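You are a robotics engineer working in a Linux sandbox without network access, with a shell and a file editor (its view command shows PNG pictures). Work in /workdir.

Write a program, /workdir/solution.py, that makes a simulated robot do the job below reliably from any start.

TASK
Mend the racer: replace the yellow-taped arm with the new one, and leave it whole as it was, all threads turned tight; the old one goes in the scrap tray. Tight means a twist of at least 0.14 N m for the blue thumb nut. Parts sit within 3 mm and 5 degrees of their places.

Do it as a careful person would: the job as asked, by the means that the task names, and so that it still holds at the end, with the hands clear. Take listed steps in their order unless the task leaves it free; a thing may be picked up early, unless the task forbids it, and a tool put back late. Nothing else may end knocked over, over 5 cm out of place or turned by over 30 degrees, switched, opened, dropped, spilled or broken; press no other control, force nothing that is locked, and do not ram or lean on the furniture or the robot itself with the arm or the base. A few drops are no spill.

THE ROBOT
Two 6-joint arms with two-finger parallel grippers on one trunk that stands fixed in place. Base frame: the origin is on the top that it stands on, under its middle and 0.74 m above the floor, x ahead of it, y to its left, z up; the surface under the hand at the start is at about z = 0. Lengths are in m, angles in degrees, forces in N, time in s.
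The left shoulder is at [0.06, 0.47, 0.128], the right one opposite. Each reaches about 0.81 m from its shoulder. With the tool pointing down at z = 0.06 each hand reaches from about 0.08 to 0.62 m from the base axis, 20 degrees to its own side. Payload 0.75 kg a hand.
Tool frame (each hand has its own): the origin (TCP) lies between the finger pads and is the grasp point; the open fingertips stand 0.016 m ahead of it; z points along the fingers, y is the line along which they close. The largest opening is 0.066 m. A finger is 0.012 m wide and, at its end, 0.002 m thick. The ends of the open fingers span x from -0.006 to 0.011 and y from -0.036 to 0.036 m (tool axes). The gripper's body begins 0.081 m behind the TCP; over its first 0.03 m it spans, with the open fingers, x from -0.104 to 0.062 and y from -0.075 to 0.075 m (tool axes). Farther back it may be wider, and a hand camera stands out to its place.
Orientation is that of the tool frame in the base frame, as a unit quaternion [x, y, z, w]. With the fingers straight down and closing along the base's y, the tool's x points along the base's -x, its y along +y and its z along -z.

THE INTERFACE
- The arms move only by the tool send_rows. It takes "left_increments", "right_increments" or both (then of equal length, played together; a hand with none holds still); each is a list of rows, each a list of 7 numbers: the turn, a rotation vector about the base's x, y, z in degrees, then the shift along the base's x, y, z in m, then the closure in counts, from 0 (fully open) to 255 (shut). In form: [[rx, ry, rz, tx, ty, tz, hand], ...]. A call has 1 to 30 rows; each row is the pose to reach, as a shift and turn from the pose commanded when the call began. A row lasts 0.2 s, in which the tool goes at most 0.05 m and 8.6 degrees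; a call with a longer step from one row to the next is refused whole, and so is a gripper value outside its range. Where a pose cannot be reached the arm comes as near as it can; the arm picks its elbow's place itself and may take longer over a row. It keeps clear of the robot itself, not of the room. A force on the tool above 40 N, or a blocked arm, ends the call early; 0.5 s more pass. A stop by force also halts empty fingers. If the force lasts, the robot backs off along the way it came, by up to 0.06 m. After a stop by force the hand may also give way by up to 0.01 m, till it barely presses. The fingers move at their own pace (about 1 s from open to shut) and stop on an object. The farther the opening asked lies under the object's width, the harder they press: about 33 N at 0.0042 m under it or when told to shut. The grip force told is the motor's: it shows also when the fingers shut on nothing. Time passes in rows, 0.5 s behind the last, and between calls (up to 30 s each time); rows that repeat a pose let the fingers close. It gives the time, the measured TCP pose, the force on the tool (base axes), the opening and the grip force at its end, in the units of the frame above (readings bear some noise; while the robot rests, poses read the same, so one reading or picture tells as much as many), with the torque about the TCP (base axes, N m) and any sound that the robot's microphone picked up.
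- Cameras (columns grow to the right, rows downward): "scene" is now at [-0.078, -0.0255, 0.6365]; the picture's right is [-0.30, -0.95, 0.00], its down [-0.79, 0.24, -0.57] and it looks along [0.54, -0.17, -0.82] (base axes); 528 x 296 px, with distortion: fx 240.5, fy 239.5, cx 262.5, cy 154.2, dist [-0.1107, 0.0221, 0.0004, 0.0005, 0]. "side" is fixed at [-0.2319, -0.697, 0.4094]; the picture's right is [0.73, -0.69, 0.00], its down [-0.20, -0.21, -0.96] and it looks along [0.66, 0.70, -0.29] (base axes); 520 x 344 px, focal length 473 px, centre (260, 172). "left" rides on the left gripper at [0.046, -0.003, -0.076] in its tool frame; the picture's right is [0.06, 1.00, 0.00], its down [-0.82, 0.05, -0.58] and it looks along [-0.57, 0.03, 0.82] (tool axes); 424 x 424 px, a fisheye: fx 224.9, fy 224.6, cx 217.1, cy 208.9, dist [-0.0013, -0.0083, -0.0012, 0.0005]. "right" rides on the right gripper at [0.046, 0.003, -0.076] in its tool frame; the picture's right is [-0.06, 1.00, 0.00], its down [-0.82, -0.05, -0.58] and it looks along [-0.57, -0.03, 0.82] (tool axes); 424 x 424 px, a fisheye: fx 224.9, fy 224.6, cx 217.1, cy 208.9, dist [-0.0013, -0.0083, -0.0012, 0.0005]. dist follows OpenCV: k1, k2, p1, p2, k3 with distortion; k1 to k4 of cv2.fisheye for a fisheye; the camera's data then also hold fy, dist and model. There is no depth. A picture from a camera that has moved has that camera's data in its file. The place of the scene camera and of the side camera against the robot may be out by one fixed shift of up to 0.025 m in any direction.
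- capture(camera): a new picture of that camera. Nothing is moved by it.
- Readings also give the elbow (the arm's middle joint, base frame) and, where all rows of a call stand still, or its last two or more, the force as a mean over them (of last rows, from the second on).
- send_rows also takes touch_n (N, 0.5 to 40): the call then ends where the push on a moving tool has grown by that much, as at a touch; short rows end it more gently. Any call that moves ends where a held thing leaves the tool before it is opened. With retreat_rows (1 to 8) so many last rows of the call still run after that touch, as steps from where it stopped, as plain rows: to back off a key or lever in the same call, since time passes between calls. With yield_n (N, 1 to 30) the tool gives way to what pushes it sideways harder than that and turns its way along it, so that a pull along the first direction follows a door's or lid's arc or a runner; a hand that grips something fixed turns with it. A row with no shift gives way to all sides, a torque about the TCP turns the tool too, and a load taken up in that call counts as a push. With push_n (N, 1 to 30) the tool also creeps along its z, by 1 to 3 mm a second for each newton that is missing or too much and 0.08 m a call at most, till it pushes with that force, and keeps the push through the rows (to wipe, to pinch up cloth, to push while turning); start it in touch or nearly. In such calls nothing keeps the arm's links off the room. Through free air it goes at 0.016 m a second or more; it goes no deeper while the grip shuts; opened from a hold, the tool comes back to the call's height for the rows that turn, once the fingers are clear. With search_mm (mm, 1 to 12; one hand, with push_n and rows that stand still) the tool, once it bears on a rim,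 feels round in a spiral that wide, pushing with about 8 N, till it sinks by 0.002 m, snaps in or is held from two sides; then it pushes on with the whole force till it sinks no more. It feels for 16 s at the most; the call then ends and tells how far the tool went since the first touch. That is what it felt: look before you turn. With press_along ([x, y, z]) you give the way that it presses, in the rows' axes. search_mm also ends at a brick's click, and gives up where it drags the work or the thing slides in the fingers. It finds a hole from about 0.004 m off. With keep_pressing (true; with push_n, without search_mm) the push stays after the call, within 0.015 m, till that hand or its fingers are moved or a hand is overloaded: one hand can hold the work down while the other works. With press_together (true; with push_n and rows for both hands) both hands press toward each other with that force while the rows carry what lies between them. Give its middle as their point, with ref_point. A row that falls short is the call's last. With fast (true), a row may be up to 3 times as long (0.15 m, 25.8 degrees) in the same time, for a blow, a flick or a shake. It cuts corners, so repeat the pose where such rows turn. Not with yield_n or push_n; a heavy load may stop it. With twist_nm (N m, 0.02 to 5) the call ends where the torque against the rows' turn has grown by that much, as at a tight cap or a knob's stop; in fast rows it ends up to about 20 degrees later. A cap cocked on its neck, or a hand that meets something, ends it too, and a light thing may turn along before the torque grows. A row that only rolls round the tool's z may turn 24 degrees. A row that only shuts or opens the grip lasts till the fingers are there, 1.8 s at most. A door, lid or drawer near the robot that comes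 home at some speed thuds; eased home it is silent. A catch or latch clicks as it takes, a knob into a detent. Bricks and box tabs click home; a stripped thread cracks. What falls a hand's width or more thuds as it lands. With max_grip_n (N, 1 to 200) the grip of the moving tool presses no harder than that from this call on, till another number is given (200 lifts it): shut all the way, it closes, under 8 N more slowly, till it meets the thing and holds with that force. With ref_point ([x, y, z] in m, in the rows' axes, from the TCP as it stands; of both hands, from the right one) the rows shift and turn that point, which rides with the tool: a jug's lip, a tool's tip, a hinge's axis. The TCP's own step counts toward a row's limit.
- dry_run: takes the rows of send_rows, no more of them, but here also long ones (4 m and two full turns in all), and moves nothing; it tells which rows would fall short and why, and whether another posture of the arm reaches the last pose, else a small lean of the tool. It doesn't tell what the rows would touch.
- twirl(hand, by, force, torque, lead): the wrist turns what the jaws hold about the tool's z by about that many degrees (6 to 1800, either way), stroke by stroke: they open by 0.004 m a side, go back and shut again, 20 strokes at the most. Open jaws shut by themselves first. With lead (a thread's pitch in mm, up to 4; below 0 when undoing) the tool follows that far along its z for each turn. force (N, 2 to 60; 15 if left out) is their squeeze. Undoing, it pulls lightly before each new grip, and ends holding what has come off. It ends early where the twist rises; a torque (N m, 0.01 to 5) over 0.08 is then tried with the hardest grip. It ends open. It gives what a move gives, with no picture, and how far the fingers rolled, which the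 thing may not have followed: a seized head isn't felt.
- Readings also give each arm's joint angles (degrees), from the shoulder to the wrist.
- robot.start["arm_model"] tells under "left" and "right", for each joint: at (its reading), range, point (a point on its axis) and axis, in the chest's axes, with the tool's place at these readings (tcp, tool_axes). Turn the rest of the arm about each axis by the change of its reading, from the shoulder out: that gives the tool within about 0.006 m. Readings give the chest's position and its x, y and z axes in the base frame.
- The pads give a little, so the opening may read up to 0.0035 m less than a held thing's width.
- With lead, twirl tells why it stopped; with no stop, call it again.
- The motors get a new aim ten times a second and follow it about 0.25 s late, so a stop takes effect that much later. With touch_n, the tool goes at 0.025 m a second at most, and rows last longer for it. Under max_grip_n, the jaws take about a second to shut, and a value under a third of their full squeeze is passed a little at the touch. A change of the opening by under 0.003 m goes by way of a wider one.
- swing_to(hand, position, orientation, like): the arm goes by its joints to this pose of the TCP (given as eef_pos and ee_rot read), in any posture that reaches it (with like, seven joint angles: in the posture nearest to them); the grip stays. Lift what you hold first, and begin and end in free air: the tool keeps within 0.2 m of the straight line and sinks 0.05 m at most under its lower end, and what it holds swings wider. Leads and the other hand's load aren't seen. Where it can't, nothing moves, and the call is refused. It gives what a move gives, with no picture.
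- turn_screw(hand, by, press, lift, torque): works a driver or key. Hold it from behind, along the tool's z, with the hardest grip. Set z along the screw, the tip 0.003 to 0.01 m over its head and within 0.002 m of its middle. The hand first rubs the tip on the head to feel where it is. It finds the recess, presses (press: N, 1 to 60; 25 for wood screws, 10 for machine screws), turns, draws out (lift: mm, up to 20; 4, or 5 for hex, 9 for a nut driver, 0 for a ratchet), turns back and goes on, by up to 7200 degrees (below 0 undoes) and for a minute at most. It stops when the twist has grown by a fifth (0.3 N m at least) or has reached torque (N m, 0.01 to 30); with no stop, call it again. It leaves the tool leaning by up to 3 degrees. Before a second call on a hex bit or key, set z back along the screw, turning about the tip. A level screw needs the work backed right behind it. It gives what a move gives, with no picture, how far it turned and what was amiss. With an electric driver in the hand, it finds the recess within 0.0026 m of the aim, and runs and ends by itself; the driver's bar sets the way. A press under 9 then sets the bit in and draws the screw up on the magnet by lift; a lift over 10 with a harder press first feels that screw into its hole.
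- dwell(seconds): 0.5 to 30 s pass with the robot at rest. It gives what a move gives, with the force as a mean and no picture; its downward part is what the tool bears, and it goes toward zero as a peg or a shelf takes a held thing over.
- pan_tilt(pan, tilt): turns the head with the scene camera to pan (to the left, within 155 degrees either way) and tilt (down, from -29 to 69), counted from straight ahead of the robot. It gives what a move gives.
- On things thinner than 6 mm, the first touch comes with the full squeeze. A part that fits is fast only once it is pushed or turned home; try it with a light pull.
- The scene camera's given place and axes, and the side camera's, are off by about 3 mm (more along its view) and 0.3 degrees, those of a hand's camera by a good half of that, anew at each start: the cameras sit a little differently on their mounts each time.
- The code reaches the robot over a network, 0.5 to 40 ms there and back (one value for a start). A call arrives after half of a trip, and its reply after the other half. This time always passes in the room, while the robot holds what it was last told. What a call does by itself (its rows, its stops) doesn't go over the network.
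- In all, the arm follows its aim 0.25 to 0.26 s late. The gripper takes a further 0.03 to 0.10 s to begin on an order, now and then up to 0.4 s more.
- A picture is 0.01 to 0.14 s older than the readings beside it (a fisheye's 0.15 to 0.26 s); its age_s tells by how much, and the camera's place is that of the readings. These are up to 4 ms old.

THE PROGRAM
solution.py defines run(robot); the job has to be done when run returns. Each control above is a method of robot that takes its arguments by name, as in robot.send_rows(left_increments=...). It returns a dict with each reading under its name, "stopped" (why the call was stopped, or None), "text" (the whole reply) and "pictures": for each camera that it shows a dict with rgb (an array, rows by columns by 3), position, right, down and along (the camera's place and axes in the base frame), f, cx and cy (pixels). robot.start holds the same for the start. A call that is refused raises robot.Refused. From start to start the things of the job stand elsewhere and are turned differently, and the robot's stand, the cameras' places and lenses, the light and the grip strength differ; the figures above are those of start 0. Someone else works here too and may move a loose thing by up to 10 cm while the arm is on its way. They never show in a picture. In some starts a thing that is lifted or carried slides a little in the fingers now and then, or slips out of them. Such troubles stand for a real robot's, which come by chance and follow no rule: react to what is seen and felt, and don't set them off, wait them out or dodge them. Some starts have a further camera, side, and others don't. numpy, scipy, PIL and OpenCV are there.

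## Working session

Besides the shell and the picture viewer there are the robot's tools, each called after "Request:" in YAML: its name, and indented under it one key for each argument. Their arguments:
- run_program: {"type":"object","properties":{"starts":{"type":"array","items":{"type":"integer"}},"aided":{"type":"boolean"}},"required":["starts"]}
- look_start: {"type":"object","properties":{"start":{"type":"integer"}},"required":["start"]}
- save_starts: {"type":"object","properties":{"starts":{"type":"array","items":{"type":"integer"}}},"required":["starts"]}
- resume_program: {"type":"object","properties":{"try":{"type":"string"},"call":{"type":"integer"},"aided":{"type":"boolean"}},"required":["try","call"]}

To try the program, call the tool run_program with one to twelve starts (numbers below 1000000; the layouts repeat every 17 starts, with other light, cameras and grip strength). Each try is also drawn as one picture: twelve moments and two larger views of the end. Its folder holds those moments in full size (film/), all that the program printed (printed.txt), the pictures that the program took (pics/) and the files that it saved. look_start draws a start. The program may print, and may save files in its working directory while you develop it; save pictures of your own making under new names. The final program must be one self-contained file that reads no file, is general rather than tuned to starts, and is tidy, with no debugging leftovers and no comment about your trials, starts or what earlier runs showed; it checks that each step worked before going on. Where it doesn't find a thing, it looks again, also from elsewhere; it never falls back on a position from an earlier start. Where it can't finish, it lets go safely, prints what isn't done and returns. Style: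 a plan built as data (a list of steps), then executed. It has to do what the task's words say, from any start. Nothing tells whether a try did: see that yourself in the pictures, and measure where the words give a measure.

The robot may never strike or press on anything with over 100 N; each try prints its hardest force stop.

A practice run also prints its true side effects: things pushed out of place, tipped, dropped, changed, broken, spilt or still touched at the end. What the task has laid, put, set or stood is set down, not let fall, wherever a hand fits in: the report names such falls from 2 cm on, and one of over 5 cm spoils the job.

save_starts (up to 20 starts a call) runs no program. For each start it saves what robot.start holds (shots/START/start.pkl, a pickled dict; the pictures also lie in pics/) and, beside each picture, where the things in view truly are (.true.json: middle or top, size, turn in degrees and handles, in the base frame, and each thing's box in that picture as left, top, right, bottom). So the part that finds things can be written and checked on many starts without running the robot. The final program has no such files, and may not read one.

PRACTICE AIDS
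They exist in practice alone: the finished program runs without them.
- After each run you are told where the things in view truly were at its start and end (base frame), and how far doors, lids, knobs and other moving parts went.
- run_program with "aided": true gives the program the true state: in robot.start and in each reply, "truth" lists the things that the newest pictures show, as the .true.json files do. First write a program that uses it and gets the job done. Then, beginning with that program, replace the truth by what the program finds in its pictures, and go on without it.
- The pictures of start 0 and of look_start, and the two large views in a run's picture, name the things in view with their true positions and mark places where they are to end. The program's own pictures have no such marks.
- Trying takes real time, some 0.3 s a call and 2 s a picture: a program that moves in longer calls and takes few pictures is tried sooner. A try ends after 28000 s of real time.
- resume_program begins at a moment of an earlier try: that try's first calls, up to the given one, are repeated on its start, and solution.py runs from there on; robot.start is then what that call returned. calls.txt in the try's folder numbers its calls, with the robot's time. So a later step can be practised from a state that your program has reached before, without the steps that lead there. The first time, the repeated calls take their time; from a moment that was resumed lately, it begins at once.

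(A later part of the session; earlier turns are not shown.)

```bash
cd /workdir && sed -n 286,640p job.py
```

```text
        self.parts["new arm"].seat = self.parts["old arm"].seat
        for part in self.parts.values():
            if part.seat is not None and part.name != "new arm":
                part.base, part.local, part.sure = body, part.seat, True

    def sight(self, view, racer, thorough):
        """Fits the racer in a picture whose camera may be some degrees off."""
        def fit_from(pose):
            return view.fit(racer.solids, pose, [], [10, 10, 10, 4, 4, 4], stages=WIDE)

        fits = [fit_from(racer.pose)]
        if thorough or fits[0].share < 0.7:
            fits += [fit_from(shift(*way) @ racer.pose) for way in disc(20, 8)]
            if spotted := self.spot(view, racer, racer.place, 90):
                fits.append(fit_from(facing(spotted.pose, racer.pose)))
        return best_of(fits)

    def calibrate(self, racer):
        """Finds the joints' offsets that make the racer stand level and at one place from all sides."""
        hand, sights, mount = self.hand, [], self.hand.mount
        hand.stand, hand.offsets = np.eye(4), np.zeros(6)
        known = None if self.body.local is None else racer.pose
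        looks = (150, -50, 0), (120, 50, 15), (100, 130, 0), (95, -10, -10), (135, -90, 10), (170, 0, 0)
        for distance, yaw, lean in looks:
            view = self.look_at(racer.place, distance, yaw, lean)
            if view is None:
                continue
            fit = self.sight(view, racer, thorough=not sights)
            if known is None and not sights:
                fit = best_of([fit, view.fit(racer.solids, fit.pose @ turn("z", 180), [], [3] * 6)])
            trace("cal", fit, racer.pose)  # DEV
            if fit.share < 0.55:
                continue
            sights.append((hand.q, inv(view.eye) @ fit.pose))

            def misfit(x):
                pose = shift(*x[12:15]) @ turn("z", x[15])
                seen = [error(pose, hand.forward(q + x[:6])[0] @ step(x[6:12]) @ mount @ sight) for q, sight in sights]
                priors = np.r_[x[:6] / 2.5, x[6:12] / np.repeat([0.3, 0.2], 3), x[14]]
                return np.r_[(seen / np.repeat([0.4, 0.15], 3)).ravel(), priors]

            solved = least_squares(misfit, np.r_[np.zeros(12), fit.pose[:3, 3], heading(fit.pose)])
            x = solved.x
            trace(f"  x {x} cost {solved.cost:.1f}")  # DEV
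            hand.offsets, hand.mount = x[:6], step(x[6:12]) @ mount
            racer.local = shift(*x[12:15]) @ turn("z", x[15])
            if len(sights) == 5:
                break
        if len(sights) < 3:
            raise Trouble("the racer is not seen well enough")
        hand.stand = shift(z=-racer.pose[2, 3]) if known is None else known @ inv(racer.pose)
        racer.local, hand.calibrated = hand.stand @ racer.pose, True

    def use(self, hand):
        """Lets this hand work and sends the other one aside."""
        if hand is not self.hand:
            self.go_home()
            self.hand = hand
        if not hand.calibrated:
            self.calibrate(self.racer())

    def go_home(self):
        self.travel(self.hand.resting)

    # Planning

    def clearance(self, points, *without, limit=25.0):
        """The least distance of the points from the surroundings and the parts, limit at the most."""
        distances = [solid.distance(points, limit) for solid in self.around]
        for part in self.parts.values():
            if part.local is not None and part not in without:
                local = carry(inv(part.pose), points)
                local = local[(abs(local - part.centre) < part.extent / 2 + limit).all(1)]
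                distances += [solid.distance(local, limit) for solid in part.solids if len(local)]
        return min(distances)

    def can_stand(self, hand, pose, gap, margin, *without):
        """Whether the hand reaches the pose and keeps this margin from everything there."""
        points = carry(pose, gripper_points(gap))
        return self.clearance(points, *without, limit=margin) >= margin and hand.posture(pose) is not None

    def headroom(self):
        """The height at which the hand and its load pass over all that is on the bench."""
        tops = [carry(p.pose, p.points)[:, 2].max() for p in self.parts.values() if p.sure and p.base is None]
        return max(HEADROOM, max(tops, default=0) + 10)

    def can_serve(self, hand, part, pose, grip, held=False, room=8, margin=0.5):
        """Whether the hand can hold the part so at this pose, open by this room, and lift it from there."""
        tool, low, gap = pose @ grip.pose, part.lowest(pose), grip.width + room
        points = gripper_points(gap)
        placed = carry(tool, points)
        floor = np.where(self.bare[cells_of(placed)], BOARD, min(low, BOARD)) if low < BOARD - 4 else min(low, BOARD)
        return (placed[:, 2] - floor - 3 * (points[:, 2] < -30)).min() > 1 \
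            and (held or min(s.distance(carry(grip.pose, points), 5) for s in part.solids) > 0.8) \
            and self.can_stand(hand, tool, gap, margin, part) \
            and self.can_stand(hand, shift(z=max(HEADROOM - low, 0) + 5) @ tool, gap, 0.5, part) \
            and self.can_stand(hand, tool @ shift(z=-BACK), gap, 0.5, part)

    def route(self, part, start, goals, fussy, margin=2):
        """The best hand, grip and goal to take a part from start to one of the goals (the earlier, the better).

        With no start, the part is in the fingers and stays so. A fussy route needs a grip that suits the part well.
        """
        held, grips = start is None, part.grips
        if held:
            cost = (grips.cost + (apart(grips.pose, inv(part.local)) / 6) ** 2).min() / 3
            start, grips = part.pose, np.rec.array([(inv(part.local), part.grip.centre, part.grip.width, cost)], GRIP)
        grips = grips[(tilt(start @ grips.pose @ DOWN) < STEEPEST) & (grips.cost < (4 if fussy else np.inf))]
        goals = np.reshape(goals, (-1, 4, 4))
        to, by = np.nonzero(goals[:, 2, :3] @ grips.pose[:, :3, 2].T < -np.cos(np.radians(STEEPEST)))
        picks, puts = start @ grips.pose[by], goals[to] @ grips.pose[by]
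        leaning = sum((tilt(poses @ DOWN) / 25) ** 2 for poses in (picks, puts))
        cost = grips.cost[by] * (1 if fussy else 0.1) + leaning + 0.03 * to
        for pose in self.shunned:
            cost += 2 * (apart(picks, pose, 80) < 20) + 2 * (apart(puts, pose, 80) < 20)
        hands, totals = [self.hand] if held else self.hands, []
        for hand in hands:
            stretches, rolls = zip(*(hand.effort(shift(z=20) @ poses) for poses in (picks, puts)))
            total = cost + abs(rolls[1] - rolls[0]) / 60
            total += sum((np.maximum(s - 0.86, 0) / (0.04 if fussy else 0.07)) ** 2 for s in stretches)
            total += sum(np.maximum(abs(roll) - 145, 0) / 5 for roll in rolls)
            total += 2 * (hand is not self.hand) + 2 * (not hand.calibrated)
            totals.append(np.where((held | (stretches[0] < 1)) & (stretches[1] < 1), total, np.inf))
        loose = dict(room=5, margin=margin) if part.base is None else {}
        order, chances = np.argsort(totals, axis=None)[:np.isfinite(totals).sum()], {}
        for h, pair in zip(*np.divmod(order, len(to))):
            g, k = to[pair], by[pair]
            if (h, k) not in chances:
                chances[h, k] = len(goals) if held else 12 * self.can_serve(hands[h], part, start, grips[k], **loose)
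            if chances[h, k] > 0 and self.can_serve(hands[h], part, goals[g], grips[k], held):
                return hands[h], grips[k], goals[g]
            chances[h, k] -= 1
        return None

    def free_poses(self, part, rest, yaws, near, count=120):
        """Poses in which the part lies on bare board with room around it, the nearest first."""
        bare = cv2.morphologyEx(np.uint8(self.bare), cv2.MORPH_CLOSE, np.ones((3, 3)))
        room = cv2.distanceTransform(np.pad(bare, 1), cv2.DIST_L2, 3)[1:-1, 1:-1] * CELL
        cells = GRID[::4, ::4][room[::4, ::4] > 15]
        poses = []
        for least, most in ((32, np.inf), (20, 32), (10, 20)):
            for cell in cells[np.argsort(np.linalg.norm(cells - near, axis=1))]:
                for yaw in yaws if len(poses) < count else ():
                    pose = turn("z", yaw) @ rest
                    pose = shift(*(cell - carry(pose, part.centre))[:2]) @ pose
                    points = carry(pose, part.points)
                    edge = 2.5 * room[cells_of(points)].min()
                    if edge > least and least <= min(edge, self.clearance(points, part, limit=32)) < most:
                        poses.append(pose)
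        return poses

    def parking(self, part):
        """Where the part can be laid aside, close to the racer."""
        return self.free_poses(part, part.rests[0], heading(part.pose) + np.array([0, 90, -90]), self.body.place)

    # Moving

    def load(self):
        """The part in the working hand, as a list of one or none."""
        return [part for part in self.parts.values() if part.base is self.hand]

    def holds(self, part):
        return self.hand.gap > max(part.grip.width - 7, 0.8)

    def go(self, goal, pace=25.0, **options):
        if not self.hand.move(goal, pace, **options):
            raise Trouble(f"a move was stopped: {self.hand.reply['stopped']}")

    def raised(self, pose, dip):
        """The pose at travelling height, drawn in toward the shoulder as far as reach demands."""
        pose = shift(z=max(0, self.headroom() - dip - pose[2, 3])) @ pose
        inward = unit(self.hand.points[0, :2] - pose[:2, 3])
        poses = (shift(*(k * inward)) @ pose for k in range(0, 120, 8))
        return next((p for p in poses if self.hand.posture(p) is not None), pose)

    def travel(self, goal):
        """Goes to the goal over everything that stands on the bench."""
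        hand, here = self.hand, self.hand.pose
        if np.abs(error(goal, here) * [1, 1, 0, 1, 1, 1]).max() > 12:
            held = [carry(part.local, part.points) for part in self.load()]
            points = np.vstack([gripper_points(round(hand.gap)), *held])
            dip = min((points @ pose[2, :3]).min() for pose in hand.sweep(hand.needed(goal)))
            here, over = self.raised(here, dip), self.raised(goal, dip)
            if here[2, 3] > hand.pose[2, 3] + 3:
                self.go(here, 15)
            roll = hand.sense * hand.needed(over)[5] - hand.wrist
            if abs(roll) > 50 and tilt(here @ DOWN) < (3 if self.load() else 12):
                hand.roll(roll)
            if over[2, 3] > goal[2, 3] + 3:
                self.go(over)
        self.go(goal)

    def settle(self, goal, within=1.0, pace=10.0):
        """Goes to the goal and corrects till the readings are within so many mm of it."""
        for attempt in range(8):
            off = error(goal, self.hand.pose)
            if np.linalg.norm(off * [1, 1, 0.6, 0.7, 0.7, 0.7]) < within * max(1, 0.6 + attempt / 5):
                return
            if attempt > 1 and off[2] < -2.5 and self.hand.reply[self.hand.side + "_force"][2] > 6:
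                self.hand.sag = SAG.copy()
                raise Trouble("the hand has come down on something")
            self.go(goal, pace)

    def open(self, gap):
        for part in self.load():
            part.put(part.pose, None)
        if abs(self.hand.gap - gap) > 2:
            self.hand.set_gap(min(gap, FULL_GAP))

    def shut(self, part, force=SQUEEZE):
        """Grips the part, and checks by the opening that it is between the fingers."""
        self.hand.set_gap(0, max_grip_n=force)
        if not -4.5 < self.hand.gap - part.grip.width < 2:
            part.sure = part.base is self.body
            part.not_at += [part.place] * (self.hand.gap < 1 and not part.sure)
            raise Trouble(f"the fingers did not close on the {part.name}")

    def approach(self, part, seat):
        """Chooses the hand and the grip for a part that stays at this seat on the racer."""
        self.relocate()
        way = self.route(part, self.body.pose @ seat, [self.body.pose @ seat], True)
        if way is None:
            raise Trouble(f"no hand gets at the {part.name}")
        self.use(way[0])
        part.grip = way[1]

    def reach_for(self, part, seat=None):
        """Brings the open fingers around the part, or around its seat on the racer, looking at it on the way."""
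        grip, width = part.grip.pose, part.grip.width
        rooms = [room for room in (18, 10) if room < part.size / 2
                 and self.clearance(carry(part.pose @ grip, gripper_points(width + room)), part) > 2]
        self.travel(part.pose @ grip @ shift(z=-BACK))
        self.open(width + max(rooms, default=5))
        for back in (20, 0):
            if not self.track(self.look(), part) and part.base is None:
                part.sure = False
                raise Trouble(f"the {part.name} is not where it was")
            pose = part.pose if seat is None else self.body.pose @ seat
            self.settle(pose @ grip @ shift(z=-back), 1.2 + back / 10)

    def check_hold(self, part):
        """Looks where the part sits in the fingers; it may have slid or turned there."""
        hand, before = self.hand, part.pose
        view = self.look()
        if not self.holds(part):
            raise Trouble(f"the {part.name} has slipped out of the fingers")
        others, axes = self.scene(part), hand.pose[:3, :3]
        fit = view.fit(part.solids, before, others, part.play, axes, WIDE)
        trace(part.name, fit, before, part=part)  # DEV
        if fit.share < (0.55 if part.small else 0.75):
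            pads, centre = hand.pose @ shift(3, 0, 12), before @ shift(*part.grip.centre)
            guesses = [pads @ shift(x, 0, z) @ turn("y", a) @ inv(pads) @ before
                       for x, z in ((0, 0), (-5, 0), (5, 0), (0, 5))
                       for a in ([0] if part.small else [0, -15, 15, -35, 35])]
            guesses += [centre @ turn("z", a) @ inv(centre) @ before for a in range(-60, 61, 12) if not part.small]
            spread = [2, 1, 2, 0.3, 0.3, 0.3] if part.small else [4, 1, 4, 3, 10, 8]
            other = best_of(view.fit(part.solids, guess, others, spread, axes, WIDE) for guess in guesses)
            trace("hold", other, before, part=part)  # DEV
            if other.share > fit.share + 0.1 and other.count > 1.2 * fit.count:
                fit = other
        if fit.share > 0.45:
            part.put(fit.pose, hand)
        if np.linalg.norm(carry(part.pose, part.points) - carry(before, part.points), axis=1).max() > 6:
            raise Trouble(f"the {part.name} has slid in the fingers")
        return view

    def lift(self, part):
        """Lifts the gripped part straight off what it sits on."""
        on_racer = np.linalg.norm(part.place - carry(self.body.pose @ part.seat, part.centre)) < 30
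        part.put(part.pose, self.hand)
        if part.small:
            self.track(self.look(), part, [2, 2, 0.3, 0.3, 0.3, 0.3])
        self.go(shift(z=part.entry + 8 if on_racer else 12) @ self.hand.pose, 6)
        self.check_hold(part)

    def set_down(self, part, goal, into=None):
        """Lowers the held part onto the board, or into the tray if that is still where it was seen."""
        self.travel(shift(z=35) @ goal @ inv(part.local))
        view = self.check_hold(part)
        if into:
            before = into.pose
            into.sure = self.track(view, into, [4, 4, 1, 0.5, 0.5, 4])
            if not into.sure:
                raise Trouble(f"the {into.name} is not where it was")
            goal = shift(*(into.pose - before)[:2, 3]) @ goal
        self.settle(shift(z=9) @ goal @ inv(part.local), 2)
        self.go(shift(z=-2) @ goal @ inv(part.local), 5, learn=False)
        pose = part.pose
        if part.tips and 30 < tilt(goal) < 85:
            self.lay_flat(part, goal)
            pose = part.sunk(pose)
        if tilt(pose) < 25:
            pose = turn("z", heading(pose)) @ part.rests[0]
            pose = shift(*(part.place - carry(pose, part.centre))) @ pose
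        self.let_go(part, shift(z=part.lowest(goal) - part.lowest(pose)) @ pose, None)

    def lay_flat(self, part, goal):
        """Lowers a long part that stands on its end, so that the board turns it between the pads."""
        tool, centre = goal @ inv(part.local), carry(goal, part.grip.centre)
        if abs(tool[2, 1]) < 0.3:
            self.hand.set_gap(0, max_grip_n=GENTLE)
            for sunk, upright in ((0.35, 0), (0.6, 0.3), (0.85, 0.8)):
                way = carry(part.sunk(goal, sunk), part.grip.centre) - centre
                self.go(shift(*way) @ righted(tool @ DOWN, centre, upright) @ DOWN, 6, learn=False)

    def let_go(self, part, pose, base):
        """Opens, draws back and looks whether the part has stayed at about this pose."""
        part.put(pose, base)
        self.open(part.grip.width + 14)
        self.go(self.hand.pose @ shift(z=-32), 12)
        self.hand.regain()
        part.sure = self.track(self.look(), part)

    def recover(self):
        """After a trouble: shuns the pose it came at, finds out whether the part is still held, and draws back."""
        hand = self.hand
        self.shunned += sorted(self.planned, key=lambda pose: apart(pose, hand.pose))[:1]
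        for part in self.load():
            if not self.holds(part):
                part.put(part.pose, None)
                part.sure = False
        if not self.load() and hand.closure == 255:
            self.open(hand.gap + 10)
        if hand.pose[2, 3] < 100:
            self.go(self.raised(hand.pose, self.headroom() - hand.pose[2, 3] - 30), 8)
        hand.regain()

    # Steps

    def seek(self, part):
        """Finds a loose thing beside the racer."""
        side = 160 if part.name == "tray" else -190
        self.look_at(self.body.place + [-90, side, 0], 200)
        self.find(part, self.body.place + [30, side, 0])

    def relay(self, part, goals, fussy):
        """A route to a stop on the board from which the part gets on to the goals, by as few more stops as can be."""
        left = [stop for rest in part.rests
                for stop in self.free_poses(part, rest, range(0, 360, 30), self.body.place, 36)]
        for more in range(3):
            leads_on = [self.route(part, stop, goals[:72], fussy and not more, 6) is not None for stop in left]
            goals, left = ([stop for stop, good in zip(left, leads_on) if good == kind] for kind in (True, False))
            goals += [stop @ tip for stop in goals if tilt(stop) < 5 for tip in part.tips]
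            if way := self.route(part, part.pose, [goal @ spin for spin in part.spins for goal in goals], False):
                return way
        return None

    def drag(self, part):
        """Sets shut fingertips on a part that no grip gets at, and draws it toward the open."""
        def room(tool, way):
            fingers = [carry(shift(*share * way) @ tool, gripper_points(0)) for share in (0, 1)]
            return (min(self.clearance(points, part, limit=4) for points in fingers)
                    + sum(self.clearance(outline + share * way, part, limit=8) for share in (0.3, 0.6, 1)) / 3)

        part.sure, outline = False, carry(part.pose, part.points)
```

```bash
cd /workdir && cat parts.py main.py
```

```text
from geo import *

# ---- The parts and their grips ----

DOWN = np.diag([-1.0, 1.0, -1.0, 1.0])  # the tool, pointing down
TIP = 16.9  # the fingertips ahead of the TCP
BOARD = 9.0  # the top of the repair board
STUD = 44.0  # the studs from the racer's middle
MOTOR = 103.0  # the motors from the racer's middle
SLOTS = (45, 135, -135, -45)  # where the arms point
GRIP = [("pose", float, (4, 4)), ("centre", float, 3), ("width", float), ("cost", float)]
SPARE = 120  # the cost of a grip that only serves to turn a part over or to shift it


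def arm_solids(taped=False, at=np.eye(4)):
    motor = at @ shift(MOTOR)
    beam = np.array([(16, -8.3), (48, -8.2), (92, -6.35), (92, 6.35), (48, 8.2), (16, 8.3)])
    solids = [prism("dark", beam, 28.5, 34, at), prism("dark", disc(14.9), 28.5, 34, motor),
              prism("dark", disc(12), 34, 38.7, motor), prism("teal", disc(13.7), 38.7, 54, motor),
              prism("mixed", disc(2.5, 8), 54, 65, motor, False),
              Solid("orange", [(9, rect(99, 107.4, 20.4)), (28.5, rect(97.3, 108, 12))], at),
              prism("yellow", rect(28, 31.9, 9.7), 34, 34.1, at)]
    solids += [prism("copper", rect(5.5, 11.4, 4.5), 54, 54.1, motor @ turn("z", 60 * k)) for k in range(6)]
    if taped:
        solids += [prism("yellow", rect(51.4, 63.5, 16.3), 28.1, 35.6, at),
                   prism("mixed", rect(64.5, 82, 17), 34, 36, at, False)]
    return solids


def canopy_solids():
    rings = [(37, rect(-61.8, 61.8, 44.4, 9.3))]
    for a in np.radians([0, 30, 60, 90]):
        d = 6.15 * (1 - np.cos(a))
        rings.append((64.05 - 6.15 * (1 - np.sin(a)), rect(d - 61, 61 - d, 42 - 2 * d, 9.3 - d)))
    return [Solid("orange", rings)] + [prism("dark", rect(x - 1.55, x + 1.55, 24.1), 64.05, 64.15)
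                                       for x in (-28, -20, -12, 12, 20, 28)]


def plate_solids():
    return [prism("silver", rect(-57.9, 57.9, 43.8, 6), 34.5, 36.6),
            prism("dark", rect(-14.85, 14.85, 29.8), 36.6, 48.6),
            *[prism("rib", rect(x - 0.85, x + 0.85, 23.8), 48.6, 48.9) for x in range(-10, 11, 4)]]


def nut_solids():
    faces = [prism(stuff, outline, z - 0.05, z + 0.05) for stuff, outline, z in (
        ("blue", disc(10.9), 49.95), ("blue", disc(10.9), 41.95), ("blue", disc(5.3, 12), 36.65),
        ("dark", disc(2.5, 12), 50.0), ("dark", disc(2.5, 12), 36.6))]
    return faces + [prism("knurl", disc(10.9), 42, 49.9), prism("knurl", disc(5.3, 12), 36.7, 41.9)]


def body_solids():
    return [prism("dark", rect(-84, 84, 44.2, 8.2), 25.1, 28.5), prism("dark", rect(-33, 33, 66.1, 5), 25.1, 28.5),
            prism("dark", rect(-50, 50, 36), 9, 25.1, traced=False),
            prism("orange", rect(-82.6, -65.6, 23.2), 28.5, 48.2),
            prism("dark", disc(6.4, 12), -91.9, -82.6, shift(z=40.8) @ turn("y", 90)),
            prism("orange", rect(66.5, 81.5, 19.2), 28.5, 38.2),
            prism("dark", disc(4.4, 12), 0, 25, shift(78.7, 0, 35.6) @ turn("y", 58)),
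            *[prism("mixed", disc(2.5, 8), 28.5, 58, shift(x), False) for x in (-STUD, STUD)]]


def finger_solids(gap, stuff="dark"):
    """Both fingers in the tool frame. As "mixed" they are a little larger, to mask what they hide."""
    more = 0.8 * (stuff == "mixed")
    solids = []
    for side in (1, -1):
        def section(x0, x1, thickness):
            y0, y1 = sorted([side * (gap / 2 - more), side * (gap / 2 + thickness + more)])
            return np.array([(x1 + more, y1), (x0 - more, y1), (x0 - more, y0), (x1 + more, y0)])
        solids += [Solid(stuff, [(-28, section(-9.65, 18.25, 16.2)), (TIP, section(-2, 8.05, 1.8))]),
                   Solid("mixed", [(-70, section(-30, 26, 70)), (-38, section(-14, 22, 70))], traced=False),
                   Solid("mixed", [(-40, section(-14, 22, 32)), (-26, section(-11, 20, 21))], traced=False)]
    return solids


def resting(solids, roll=0.0, pitch=0.0):
    """The pose in which solids, turned so, lie on the board."""
    pose = turn("y", pitch) @ turn("x", roll)
    return shift(z=BOARD - min(carry(pose, s.corners)[:, 2].min() for s in solids)) @ pose


def tray_solids():
    def wall(out, length, yaw):
        foot, rim = rect(out - 6, out - 3, length - 8), rect(out - 3, out, length - 6)
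        return Solid("red", [(9, foot), (37, rim)], turn("z", yaw))

    return [prism("red", rect(-80, 80, 70), 9, 13),
            wall(85, 80, 0), wall(40, 170, 90), wall(85, 80, 180), wall(40, 170, 270)]


def surroundings(y=0.0, width=1600.0):
    """What the hands keep away from: the robot's mast and feet, the back wall, and the leaflet that stands around y."""
    return [prism("mixed", disc(55), 0, 700),
            *[prism("mixed", disc(85), 0, 160, shift(60, side)) for side in (-470, 470)],
            prism("mixed", rect(680, 900, 2000), 0, 700),
            Solid("mixed", [(0, rect(505, 800, width)), (280, rect(600, 800, width))], shift(y=y))]


@functools.cache
def gripper_points(gap):
    """Points on the fingers, the gripper's body and its camera, in the tool frame."""
    fingers = finger_solids(gap)
    bulk = [*fingers[2::3], prism("dark", rect(-23, 27, 156), -76, -52), prism("dark", rect(-110, 66, 160), -111, -76),
            prism("dark", rect(25, 76, 50), -100, -64)]
    faces = [np.mgrid[-95:62:16, -64:65:16, -76:-75], np.mgrid[-6:24:16, -64:65:16, -52:-51]]
    return np.vstack([s.frame(3) for s in fingers[::3]] + [s.frame(12) for s in bulk]
                     + [face.reshape(3, -1).T for face in faces])


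def pinch(at, width, depth, cost=None, headings=(0, 180), inset=3.0):
    """Grips that close on the origin of a frame, along its y turned by each heading; spare ones if without a cost."""
    return [(at @ turn("z", h) @ turn("y", lean) @ DOWN @ shift(-inset, 0, depth - TIP), at[:3, 3], width,
             min(cost(h, lean), SPARE / 2) if cost else SPARE) for h in headings for lean in range(-180, 180, 10)]


class Part:
    """A thing on the bench. Its pose is kept against its base: a hand, the racer's body, or None for the bench.

    It rests in one of its lies (roll and pitch), and from each of its tips it sinks to upright. In the fingers it has
    some play. Its holes start onto their pins at the height entry, if they are within leeway of them. A nut's rise is
    how far above its seat it stands on its thread.
    """

    def __init__(self, name, solids, colour, lies=((0, 0),), tips=(), grips=(), play=None,
                 seat=None, holes=None, entry=0.0, leeway=0.7):
        self.name, self.solids, self.colour, self.play = name, solids, colour, play
        self.seat, self.holes, self.entry, self.leeway = seat, holes, entry, leeway
        self.grips = np.array(list(grips), GRIP).view(np.recarray)
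        self.grip = self.grips[0] if grips else None
        self.twofold = name in ("canopy", "plate")
        self.points = np.vstack([s.frame(8) for s in solids])
        self.centre = (self.points.min(0) + self.points.max(0)) / 2
        self.extent = np.ptp(self.points, axis=0)
        self.size = self.extent.max()
        self.small = self.size < 30
        self.rests = [resting(solids, *lie) for lie in lies]
        self.tips = [inv(self.sunk(pose)) @ pose for pose in (resting(solids, *tip) for tip in tips)]
        self.spins = [turn("z", a) for a in range(0, 180, 30 if self.small else 180)]
        self.base, self.local, self.sure, self.not_at, self.rise = None, None, False, [], 0.0

    @property
    def pose(self):
        return self.local if self.base is None else self.base.pose @ self.local

    @property
    def place(self):
        return carry(self.pose, self.centre)

    def leanings(self):
        """Poses in which the part may lie on or against other things after a fall."""
        rolls = range(0, 181, 30) if self.twofold else range(-135, 181, 45)
        lies = self.rests if self.small else [resting(self.solids, roll) for roll in rolls]
        return ([shift(z=height) @ lie for height in (0, 24) for lie in lies]
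                + [resting(self.solids, roll, pitch) for roll in rolls for pitch in (-25, 25) if not self.small])

    def lowest(self, pose):
        return carry(pose, self.points)[:, 2].min()

    def sunk(self, pose, share=1.0):
        """The pose after the part has sunk about its lowest point, this share of the way to upright."""
        points = carry(pose, self.points)
        return righted(pose, points[points[:, 2].argmin()], share)

    def put(self, pose, base):
        self.base, self.local = base, pose if base is None else inv(base.pose) @ pose


def make_parts():
    """All things of the job by name, their places yet unknown."""
    def upright(_, lean):
        return (lean / 4) ** 2

    def by_the_sides(heading, lean):
        return (lean / 4) ** 2 + 5 * (heading % 180 > 0)

    def root_in_view(heading, lean):
        return ((abs(heading) - 25) / 20) ** 2 + ((lean - 20) / 15) ** 2

    def lying(*place):
        return shift(*place) @ turn("x", 90)

    ends = [(0, -75), (0, 75)]
    shell = dict(
        lies=[(0, 0), (90, 0), (180, 0)], tips=[(-42, 0), (42, 0), *ends], play=[2, 0.5, 3, 1, 2, 1], seat=np.eye(4),
        grips=pinch(shift(z=50), 43.5, 6.5, upright) + [g for x in (-38, 38) for g in pinch(shift(x, 0, 52), 43.5, 5)]
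        + [g for x in (-35, 0, 35) for y in (-14, 14) for g in pinch(lying(x, y, 50.5), 27, 7)],
        holes=[(-STUD, 0, 52), (STUD, 0, 52)], entry=6, leeway=1.2)
    clamp = dict(
        lies=[(0, 0), (180, 0)], tips=ends, play=[2, 0.5, 3, 1, 2, 1], seat=np.eye(4),
        grips=pinch(shift(z=42.6), 29.8, 3.6, by_the_sides, (0, 90, 180, 270))
        + [g for x in (-30, 0, 30) for g in pinch(shift(x, 0, 35.5), 43.8, 6)],
        holes=[(-STUD, 0, 34.5), (STUD, 0, 34.5)], entry=24)
    arm = dict(
        lies=[(0, -13), (0, 0), (93, -4), (-93, -4)], play=[1, 0.5, 2, 1.5, 2, 2],
        grips=pinch(shift(MOTOR, 0, 46.5), 27.4, 6.5, root_in_view, range(-175, 180, 10))
        + [g for x, width in ((42, 16.4), (76, 14))
           for g in pinch(shift(x, 0, 31.2), width, 5) + pinch(lying(x, 0, 31.2), 5.6, 5)],
        holes=[(23, 0, 28.5), (37, 0, 28.5)], entry=5, leeway=0.4)
    nut = dict(
        lies=[(0, 0), (41, 0), (90, 0), (106, 0), (180, 0)], play=[0.25, 0.3, 3, 0.3, 0.3, 0.3],
        grips=pinch(shift(z=46), 22.2, 5.5, upright, range(0, 360, 30), 0.7)
        + [g for z, depth in ((41, 5), (48.5, 3.5)) for g in pinch(shift(z=z), 22.2, depth, None, range(0, 360, 15))]
        + pinch(lying(0, 0, 43.3), 13.4, 3),
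        holes=[(0, 0, 36.6)], entry=22)
    parts = [Part("body", body_solids(), "orange"), Part("tray", tray_solids(), "red"),
             Part("canopy", canopy_solids(), "orange", **shell), Part("plate", plate_solids(), "silver", **clamp),
             Part("front nut", nut_solids(), "blue", seat=shift(-STUD), **nut),
             Part("rear nut", nut_solids(), "blue", seat=shift(STUD), **nut)]
    parts += [Part(name, arm_solids(taped=name == "old arm"), "teal", **arm)
              for name in ("old arm", "new arm", "arm 1", "arm 2", "arm 3")]
    return {part.name: part for part in parts}
from job import *

# ---- The plan: what each step does, how, and to which part ----

PLAN = [
    ("find the racer and its taped arm", Job.find_racer, "body"),
    ("find the scrap tray", Job.seek, "tray"),
    ("find the new arm", Job.seek, "new arm"),
    ("take off the canopy", Job.park, "canopy"),
    ("take off the front nut", Job.unscrew, "front nut"),
    ("take off the rear nut", Job.unscrew, "rear nut"),
    ("take off the clamp plate", Job.park, "plate"),
    ("lay the taped arm in the scrap tray", Job.scrap, "old arm"),
    ("put in the new arm", Job.mount, "new arm"),
    *[(f"see that {arm} sits on its pins", Job.mount, arm) for arm in ("arm 1", "arm 2", "arm 3")],
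    ("put on the clamp plate", Job.mount, "plate"),
    ("set the front nut on its stud", Job.start_nut, "front nut"),
    ("run the front nut on loosely", Job.run_on, "front nut"),
    ("set the rear nut on its stud", Job.start_nut, "rear nut"),
    ("run the rear nut on loosely", Job.run_on, "rear nut"),
    ("see that the clamp plate lies flat", Job.check_seat, "plate"),
    *[(f"set {arm} straight", Job.straighten, arm) for arm in ("new arm", "arm 1", "arm 2", "arm 3")],
    ("run the rear nut down", Job.run_down, "rear nut"),
    ("run the front nut down", Job.run_down, "front nut"),
    ("turn the front nut tight", Job.tighten, "front nut"),
    ("turn the rear nut tight", Job.tighten, "rear nut"),
    ("see that the clamp plate still sits right", Job.check_seat, "plate"),
    ("put on the canopy", Job.snap_on, "canopy"),
    ("take the hand away", Job.withdraw, "body"),
]
TRIES = 6


def carry_out(robot, job, words, action, name):
    """Does one step, and tries it again after a trouble. Tells whether it was done."""
    for _ in range(TRIES):
        try:
            action(job, job.parts[name])
            return True
        except (Trouble, robot.Refused, np.linalg.LinAlgError) as trouble:
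            reason = str(trouble)
            trace(f"TROUBLE {words}: {trouble}")  # DEV
        with contextlib.suppress(Trouble, robot.Refused):
            job.recover()
    print(f"Could not {words}: {reason}.")
    return False


@devh.guard  # DEV
def run(robot):
    job = Job(robot)
    devh.JOB[0] = job  # DEV
    for number, entry in enumerate(PLAN):
        if not carry_out(robot, job, *entry):
            carry_out(robot, job, *PLAN[-1])
            print("Not done:", "; ".join(words for words, _, _ in PLAN[number:-1]))
            return
        devh.checkpoint(job, entry[0], number + 1)  # DEV
    print("The racer is mended.")
```

```bash
cd /workdir && cat hand.py geo.py
```

```text
from sight import *
from parts import *
from devh import trace  # DEV

# ---- The hands ----

FULL_GAP = 66.0
SLACK = np.array([0.27, 0.62, 0.44, 0.12, 0.12, 0.3])  # how far friction lets each joint trail its aim
SAG = np.array([0.0, -0.9, -0.55, 0.0, 0.0, 0.0])  # how far each joint is aimed ahead against the arm's weight
CAMERA = {"right": step([46, 3, -76, -26.9, -28.5, 90.3]), "left": step([46, -2.4, -76, -28.04, -26.45, 83.6])}


class Trouble(Exception):
    """A step did not work."""


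def pose_of(position, axes):
    T = shift(*(1000 * np.asarray(position, float)))
    T[:3, :3] = Rotation.from_matrix(np.transpose(axes)).as_matrix()
    return T


def error(goal, pose):
    """Shift and turn, along the base's axes, that lead from pose to goal."""
    return np.r_[goal[:3, 3] - pose[:3, 3], Rotation.from_matrix(goal[:3, :3] @ pose[:3, :3].T).as_rotvec(degrees=True)]


class Hand:
    """One arm with its gripper and camera. Poses are true ones: the readings with the joints' offsets added."""

    def __init__(self, robot, side):
        self.robot, self.side = robot, side
        model, self.used = robot.start["arm_model"][side], [0, 1, 3, 4, 5, 6]
        chest = np.array(robot.start["chest position"])
        self.at, self.limits = np.array(model["at"])[self.used], np.array(model["range"])[self.used]
        self.points = 1000 * (np.array(model["point"])[self.used] + chest)
        self.axes = unit(np.array(model["axis"])[self.used])
        self.home = pose_of(np.add(model["tcp"], chest), model["tool_axes"])
        self.offsets, self.sag, self.slack, self.mount = np.zeros(6), SAG.copy(), SLACK.copy(), CAMERA[side]
        self.sense = np.sign(self.axes[5] @ self.home[:3, 2])
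        self.stand, self.closure, self.calibrated, self.astray, self.sounds = np.eye(4), 0.0, False, False, []
        self.resting = shift(230, 0.85 * self.points[0, 1], 250) @ DOWN
        self.note(robot.start)
        self.aim = self.read
        self.find_mount(robot.start["pictures"].get(side) or self.picture())

    def find_mount(self, picture):
        """Places the camera on the gripper by where it sees the fingers."""
        view = View(picture, self.mount)
        fit = view.fit(finger_solids(self.gap), np.eye(4), [], [1, 1, 1, 0.15, 0.15, 0.15], stages=WIDE)
        if fit.share > 0.5:
            self.mount = inv(fit.pose) @ self.mount

    def forward(self, q):
        """The tool's pose at these joint angles, and its change per degree of each joint."""
        T, axes, points = np.eye(4), [], []
        turns = Rotation.from_rotvec(self.axes * (q - self.at)[:, None], degrees=True).as_matrix()
        for R, point, axis in zip(turns, self.points, self.axes):
            axes.append(T[:3, :3] @ axis)
            points.append(carry(T, point))
            joint = shift(*(point - R @ point))
            joint[:3, :3] = R
            T = T @ joint
        T = T @ self.home
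        return T, np.vstack([np.radians(np.cross(axes, T[:3, 3] - np.array(points))).T, np.transpose(axes)])

    def inverse(self, goal, q):
        """The joint angles near q that bring the tool to the goal."""
        q = np.array(q, float)
        for _ in range(40):
            pose, jacobian = self.forward(q)
            change = np.linalg.solve(jacobian.T @ jacobian + 1e-3 * np.eye(6), jacobian.T @ error(goal, pose))
            q += change * min(1, 20 / (abs(change).max() + 1e-9))
            if abs(change).max() < 1e-3:
                break
        return q

    def posture(self, goal):
        """The joint readings that bring the tool to the goal, elbow up and wrist bent; None if it is out of reach."""
        goal = inv(self.stand) @ goal
        way = goal[:2, 3] - self.points[0, :2]
        q = np.array([np.degrees(np.arctan2(way[1], way[0])) * np.sign(self.axes[0, 2]), 15, 90, 0, 75, 0])
        q[5] = unstep(inv(self.forward(q)[0]) @ goal)[5] * self.sense
        q = self.inverse(goal, q)
        reached = abs(error(goal, self.forward(q)[0])).max() < 0.1
        q = (q - self.offsets + 180) % 360 - 180
        margin = np.array([5, 5, 18, 5, 5, 8])
        within = np.all((q > self.limits[:, 0] + margin) & (q < self.limits[:, 1] - margin))
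        return q if reached and within and q[4] > 20 else None

    def needed(self, goal):
        q = self.posture(goal)
        if q is None:
            raise Trouble("a pose is out of reach")
        return q

    def effort(self, goals):
        """For many poses at once: the share of its full length that the arm needs, and the last joint's roll."""
        shoulder, elbow, wrist = self.points[[1, 2, 4]]
        goals = inv(self.stand) @ goals
        way = (goals @ np.r_[carry(inv(self.home), wrist), 1])[..., :3] - shoulder
        stretch = np.linalg.norm(way, axis=-1) / np.linalg.norm([elbow - shoulder, wrist - elbow], axis=1).sum()
        bend = np.sqrt(np.maximum(1 - stretch**2, 0))[..., None]
        forearm = stretch[..., None] * unit(way) + bend * unit(np.cross(way, np.cross(way, (0, 0, 1))))
        along = [(forearm * goals[..., :3, k]).sum(-1) for k in (0, 1)]
        return stretch, np.degrees(np.arctan2(along[1], -along[0]))

    def sweep(self, end):
        """Poses that the tool passes when its joints go evenly to these readings."""
        return [self.forward(q + self.offsets)[0] for q in np.linspace(self.q, end, 13)]

    def note(self, reply):
        """Takes in the readings of a reply."""
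        self.reply = reply
        self.sounds += [reply["heard"]] if reply.get("heard") else []
        axes = Rotation.from_quat(reply[self.side + "_ee_rot"]).as_matrix().T
        self.read = pose_of(reply[self.side + "_eef_pos"], axes)
        self.q = self.inverse(self.read, np.array(reply[self.side + "_joint angles"])[self.used])
        self.gap, self.twist = 1000 * reply[self.side + "_finger_gap"], reply[self.side + "_moment"][2]

    @property
    def pose(self):
        return self.stand @ self.forward(self.q + self.offsets)[0]

    @property
    def wrist(self):
        """How far the last joint has rolled the tool about its z."""
        return self.sense * self.q[5]

    def swing(self, goal):
        """Goes by the joints through free air; afterwards the commanded pose is known exactly."""
        q = self.needed(goal)
        aim = self.forward(q + SAG)[0]
        self.note(self.robot.swing_to(
            hand=self.side, position=(aim[:3, 3] / 1000).tolist(), like=np.insert(q, 2, 0).tolist(),
            orientation=Rotation.from_matrix(aim[:3, :3]).as_quat().tolist()))
        self.aim, self.sag, self.astray = aim, SAG.copy(), False

    def regain(self):
        """A stop leaves the commanded pose known only roughly. In free air, a swing on the spot mends that."""
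        if self.astray:
            with contextlib.suppress(Trouble, self.robot.Refused):
                self.swing(self.pose)
                trace(f"regained {self.inverse(self.aim, self.q) - self.q}")  # DEV

    def send(self, aims, **options):
        """Commands these poses, one a row. Tells whether all rows were played."""
        rows = [error(aim, self.aim) for aim in aims]
        rows = [[*map(float, r[3:]), *map(float, r[:3] / 1000), self.closure] for r in rows]
        self.note(self.robot.send_rows(**{self.side + "_increments": rows}, **options))
        short = "out of reach" in self.reply["text"]
        stopped = short or bool(self.reply["stopped"])
        self.aim, self.astray = self.forward(self.q + self.sag)[0] if stopped else aims[-1], self.astray or stopped
        if short:
            raise Trouble("the arm fell short")
        return not stopped

    def move(self, goal, pace=25.0, learn=True, **options):
        """Goes straight to the goal, pace mm a row, leading each joint by its friction, and comes to rest."""
        end = self.needed(goal)
        here, goal, q0, span = inv(self.stand) @ self.pose, inv(self.stand) @ goal, self.q, end - self.q
        sweep = self.sweep(end)
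        swept = (len(sweep) - 1) * max(np.linalg.norm(error(a, b)[3:]) for a, b in zip(sweep, sweep[1:]))
        n = int(max(np.linalg.norm(goal[:3, 3] - here[:3, 3]) / pace, swept / 6.5, abs(span[:5]).max() / 5)) + 1
        path, far = [q0], abs(span[:5]).max() > 9
        for f in (np.r_[1:n, n - 0.4, n - 0.12, n] if far else np.arange(1, n + 1)) / n:
            pose = self.forward(q0 + f * span + self.offsets)[0]
            pose[:3, 3] = here[:3, 3] + f * (goal[:3, 3] - here[:3, 3])
            path.append(self.inverse(pose, q0 + f * span + self.offsets) - self.offsets)
        ways = np.clip(np.diff(path, axis=0) / 0.08, -1, 1)
        aims = [self.forward(q + self.sag + self.slack * way)[0] for q, way in zip(path[1:], ways)]
        aims += [aims[-1]] * 2 + [self.forward(end + self.sag)[0]] * 4
        for k in range(0, len(aims), 30):
            if not self.send(aims[k:k + 30], **options):
                return False
        if far:
            self.sag = (self.sag + SAG) / 2
        elif learn:
            miss = np.clip(end - self.q, -0.6, 0.6)
            self.sag += 0.45 * miss
            self.slack = np.clip(self.slack + 0.08 * miss * ways[-1] * (end[2] > 55), 0.3 * SLACK, 2 * SLACK)
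        return True

    def nudge(self, change):
        """Turns some joints a little. The others keep their aim, so that friction holds them exactly where they are."""
        end, way = self.q + change, np.clip(change / 0.05, -1, 1)
        aim = np.where(change == 0, self.inverse(self.aim, self.q), end + self.sag)
        n = int(abs(change).max() / 0.5) + 2
        rows = [aim + self.slack * way - change * left for left in np.linspace(1, 0, n)[1:]]
        done = self.send([self.forward(q)[0] for q in rows + rows[-1:] * 2 + [aim] * 4])
        self.sag[3:] += 0.3 * np.clip(end - self.q, -0.4, 0.4)[3:] * abs(way[3:])
        return done

    def roll(self, degrees, pace=23.0, **options):
        """Turns the last joint alone, and lets it come to rest."""
        n = int(abs(degrees) / pace) + 1
        return self.send([self.aim @ turn("z", degrees * min(k / n, 1)) for k in range(1, n + 3)], **options)

    def roll_to(self, goal):
        """Rolls to a goal on nearly the same axis. A long roll shakes the joints free and so shows their sag."""
        end = self.needed(goal)
        degrees = self.sense * (end - self.q)[5]
        self.send([self.forward(np.r_[(end + self.sag)[:5], self.inverse(self.aim, self.q)[5]])[0]])
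        if self.roll(degrees) and abs(degrees) > 150:
            self.sag[:5] += 0.5 * np.clip(end - self.q, -0.6, 0.6)[:5]

    def set_gap(self, gap, **options):
        self.closure = float(np.clip(255 * (1 - gap / FULL_GAP), 0, 255))
        self.send([self.aim], **options)

    def picture(self):
        return self.robot.capture(camera=self.side)["pictures"][self.side]

    def look(self):
        return View(self.picture(), self.pose @ self.mount, [(finger_solids(self.gap, "mixed"), self.pose)])


import contextlib
import copy
import functools
import itertools

import cv2
import numpy as np
from scipy.optimize import least_squares
from scipy.spatial.transform import Rotation


# ---- Geometry ----

def turn(axis, degrees):
    T = np.eye(4)
    T[:3, :3] = Rotation.from_euler(axis, degrees, degrees=True).as_matrix()
    return T


def shift(x=0.0, y=0.0, z=0.0):
    T = np.eye(4)
    T[:3, 3] = x, y, z
    return T


def inv(T):
    out = np.eye(4)
    out[:3, :3] = T[:3, :3].T
    out[:3, 3] = -T[:3, :3].T @ T[:3, 3]
    return out


def carry(T, points):
    """The points, moved by the pose."""
    return np.asarray(points, float) @ T[:3, :3].T + T[:3, 3]


def step(v):
    """The pose with shift v[:3] and rotation vector v[3:] (degrees)."""
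    T = shift(*v[:3])
    T[:3, :3] = Rotation.from_rotvec(v[3:], degrees=True).as_matrix()
    return T


def unstep(T):
    """The shift and the rotation vector of a pose."""
    return np.r_[T[:3, 3], Rotation.from_matrix(T[:3, :3]).as_rotvec(degrees=True)]


def unit(v):
    return v / (np.linalg.norm(v, axis=-1, keepdims=True) + 1e-12)


def apart(a, b, size=20.0):
    """How far two poses differ, for a thing of this size."""
    return np.linalg.norm((a - b) * [size, size, size, 1], axis=(-2, -1))


def tilt(pose):
    """The angle between the pose's z and the vertical."""
    return np.degrees(np.arccos(np.clip(pose[..., 2, 2], -1, 1)))


def heading(pose):
    """Where the pose's x points, seen from above."""
    return np.degrees(np.arctan2(pose[1, 0], pose[0, 0]))


def level(pose):
    """The pose at the same place and heading, upright and at height 0."""
    return shift(*pose[:2, 3]) @ turn("z", heading(pose))


def righted(pose, point, share=1.0):
    """The pose, turned about a point by this share of the way to upright."""
    axis = unit(np.cross(pose[:3, 2], (0, 0, 1)))
    return shift(*point) @ step(np.r_[0, 0, 0, share * tilt(pose) * axis]) @ shift(*-point) @ pose


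def facing(pose, like):
    """The pose, turned end for end if its x points against that of the other one."""
    return pose @ turn("z", 180 * (pose[:3, 0] @ like[:3, 0] < 0))


class Lens:
    """Maps between pixels and directions in a camera's own frame."""

    def __init__(self, pic):
        self.f = np.array([pic["f"], pic.get("fy", pic["f"])], float)
        self.c = np.array([pic["cx"], pic["cy"]], float)
        self.size = np.array(pic["rgb"].shape[1::-1])
        self.fisheye = pic.get("model") == "fisheye"
        k = np.r_[pic.get("dist", []), np.zeros(5)]
        self.angle = a = np.linspace(0, 1.5 if self.fisheye else 1.1, 2000)
        if self.fisheye:
            self.radius = a * (1 + k[0] * a**2 + k[1] * a**4 + k[2] * a**6 + k[3] * a**8)
        else:
            r = np.tan(a)
            self.radius = np.maximum.accumulate(r * (1 + k[0] * r**2 + k[1] * r**4 + k[4] * r**6))

    def pixels(self, p):
        rho = np.hypot(p[..., 0], p[..., 1]) + 1e-12
        r = np.interp(np.arctan2(rho, p[..., 2]), self.angle, self.radius, right=9.0)
        return p[..., :2] * (r / rho)[..., None] * self.f + self.c

    def rays(self, uv):
        d = (np.asarray(uv, float) - self.c) / self.f
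        r = np.hypot(d[..., 0], d[..., 1]) + 1e-12
        a = np.interp(r, self.radius, self.angle)
        return np.concatenate([d * (np.sin(a) / r)[..., None], np.cos(a)[..., None]], -1)

    def sees(self, uv, margin=3):
        ok = np.all((uv > margin) & (uv < self.size - 1 - margin), -1)
        if self.fisheye:
            ok &= np.linalg.norm(uv - self.c, axis=-1) < 238 - margin
        return ok


def disc(radius, n=24):
    """A round outline of n corners."""
    a = (np.arange(n) + 0.5) * 2 * np.pi / n
    return radius / np.cos(np.pi / n / 1.3) * np.c_[np.cos(a), np.sin(a)]


def rect(x0, x1, width, corner=0.0):
    """Outline from x0 to x1, centred in y, with rounded corners."""
    a = np.radians(np.linspace(0, 90, 5) if corner else [0.0])
    w = width / 2 - corner
    centres = [(x1 - corner, w), (x0 + corner, w), (x0 + corner, -w), (x1 - corner, -w)]
    return np.vstack([c + corner * np.c_[np.cos(a + k * np.pi / 2), np.sin(a + k * np.pi / 2)]
                      for k, c in enumerate(np.array(centres))])


class Solid:
    """A convex body through outlines stacked along z; rings are (z, outline)."""

    def __init__(self, stuff, rings, at=np.eye(4), traced=True):
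        self.stuff, self.traced = stuff, traced
        v = carry(at, np.array([np.c_[o, np.full(len(o), z)] for z, o in rings]))
        nxt = np.roll(v, -1, 1)
        side = unit(np.cross(nxt[1:] - v[:-1], v[1:] - nxt[:-1]))
        up = np.tile(at[:3, 2], (1, v.shape[1], 1))
        bands = np.concatenate([-up, side, up])
        self.normals = np.vstack([side.reshape(-1, 3), -at[:3, 2], at[:3, 2]])
        self.offsets = (v.reshape(-1, 3) @ self.normals.T).max(0)
        self.corners = v.reshape(-1, 3)
        self.centre = (self.corners.max(0) + self.corners.min(0)) / 2
        self.radius = np.linalg.norm(self.corners - self.centre, axis=1).max()
        rims = np.stack([v, nxt, bands[:-1], bands[1:]], 2).reshape(-1, 4, 3)
        seams = np.stack([v[:-1], v[1:], side, np.roll(side, 1, 1)], 2).reshape(-1, 4, 3)
        self.edges = np.vstack([rims, seams])

    def moved(self, T):
        other = copy.copy(self)
        other.centre, other.corners = carry(T, self.centre), carry(T, self.corners)
        other.normals = self.normals @ T[:3, :3].T
        other.offsets = self.offsets + other.normals @ T[:3, 3]
        other.edges = self.edges @ T[:3, :3].T + np.outer([1, 1, 0, 0], T[:3, 3])
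        return other

    def distance(self, points, limit):
        """The least distance of the points from the body, limit at the most."""
        near = points[np.linalg.norm(points - self.centre, axis=1) < self.radius + limit]
        return (near @ self.normals.T - self.offsets).max(1).min(initial=limit)

    def frame(self, spacing=3.0):
        """Points along the body's edges."""
        return np.vstack([np.linspace(a, b, int(np.linalg.norm(b - a) / spacing) + 1, endpoint=False)
                          for a, b in self.edges[:, :2]])

    def hit(self, eye, rays):
        """Distance along each ray to the body, inf where it misses."""
        out = np.full(len(rays), np.inf)
        c = self.centre - eye
        near = np.flatnonzero(c @ c - np.maximum(rays @ c, 0) ** 2 < self.radius**2)
        if len(near):
            slope = rays[near] @ self.normals.T
            t = (self.offsets - self.normals @ eye) / np.where(slope == 0, 1e-12, slope)
            enter = np.where(slope < 0, t, 0).max(1)
            leave = np.where(slope >= 0, t, np.inf).min(1)
            out[near] = np.where((enter < leave) & (enter > 0), enter, np.inf)
        return out


def prism(stuff, outline, z0, z1, at=np.eye(4), traced=True):
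    return Solid(stuff, [(z0, outline), (z1, outline)], at, traced)
```

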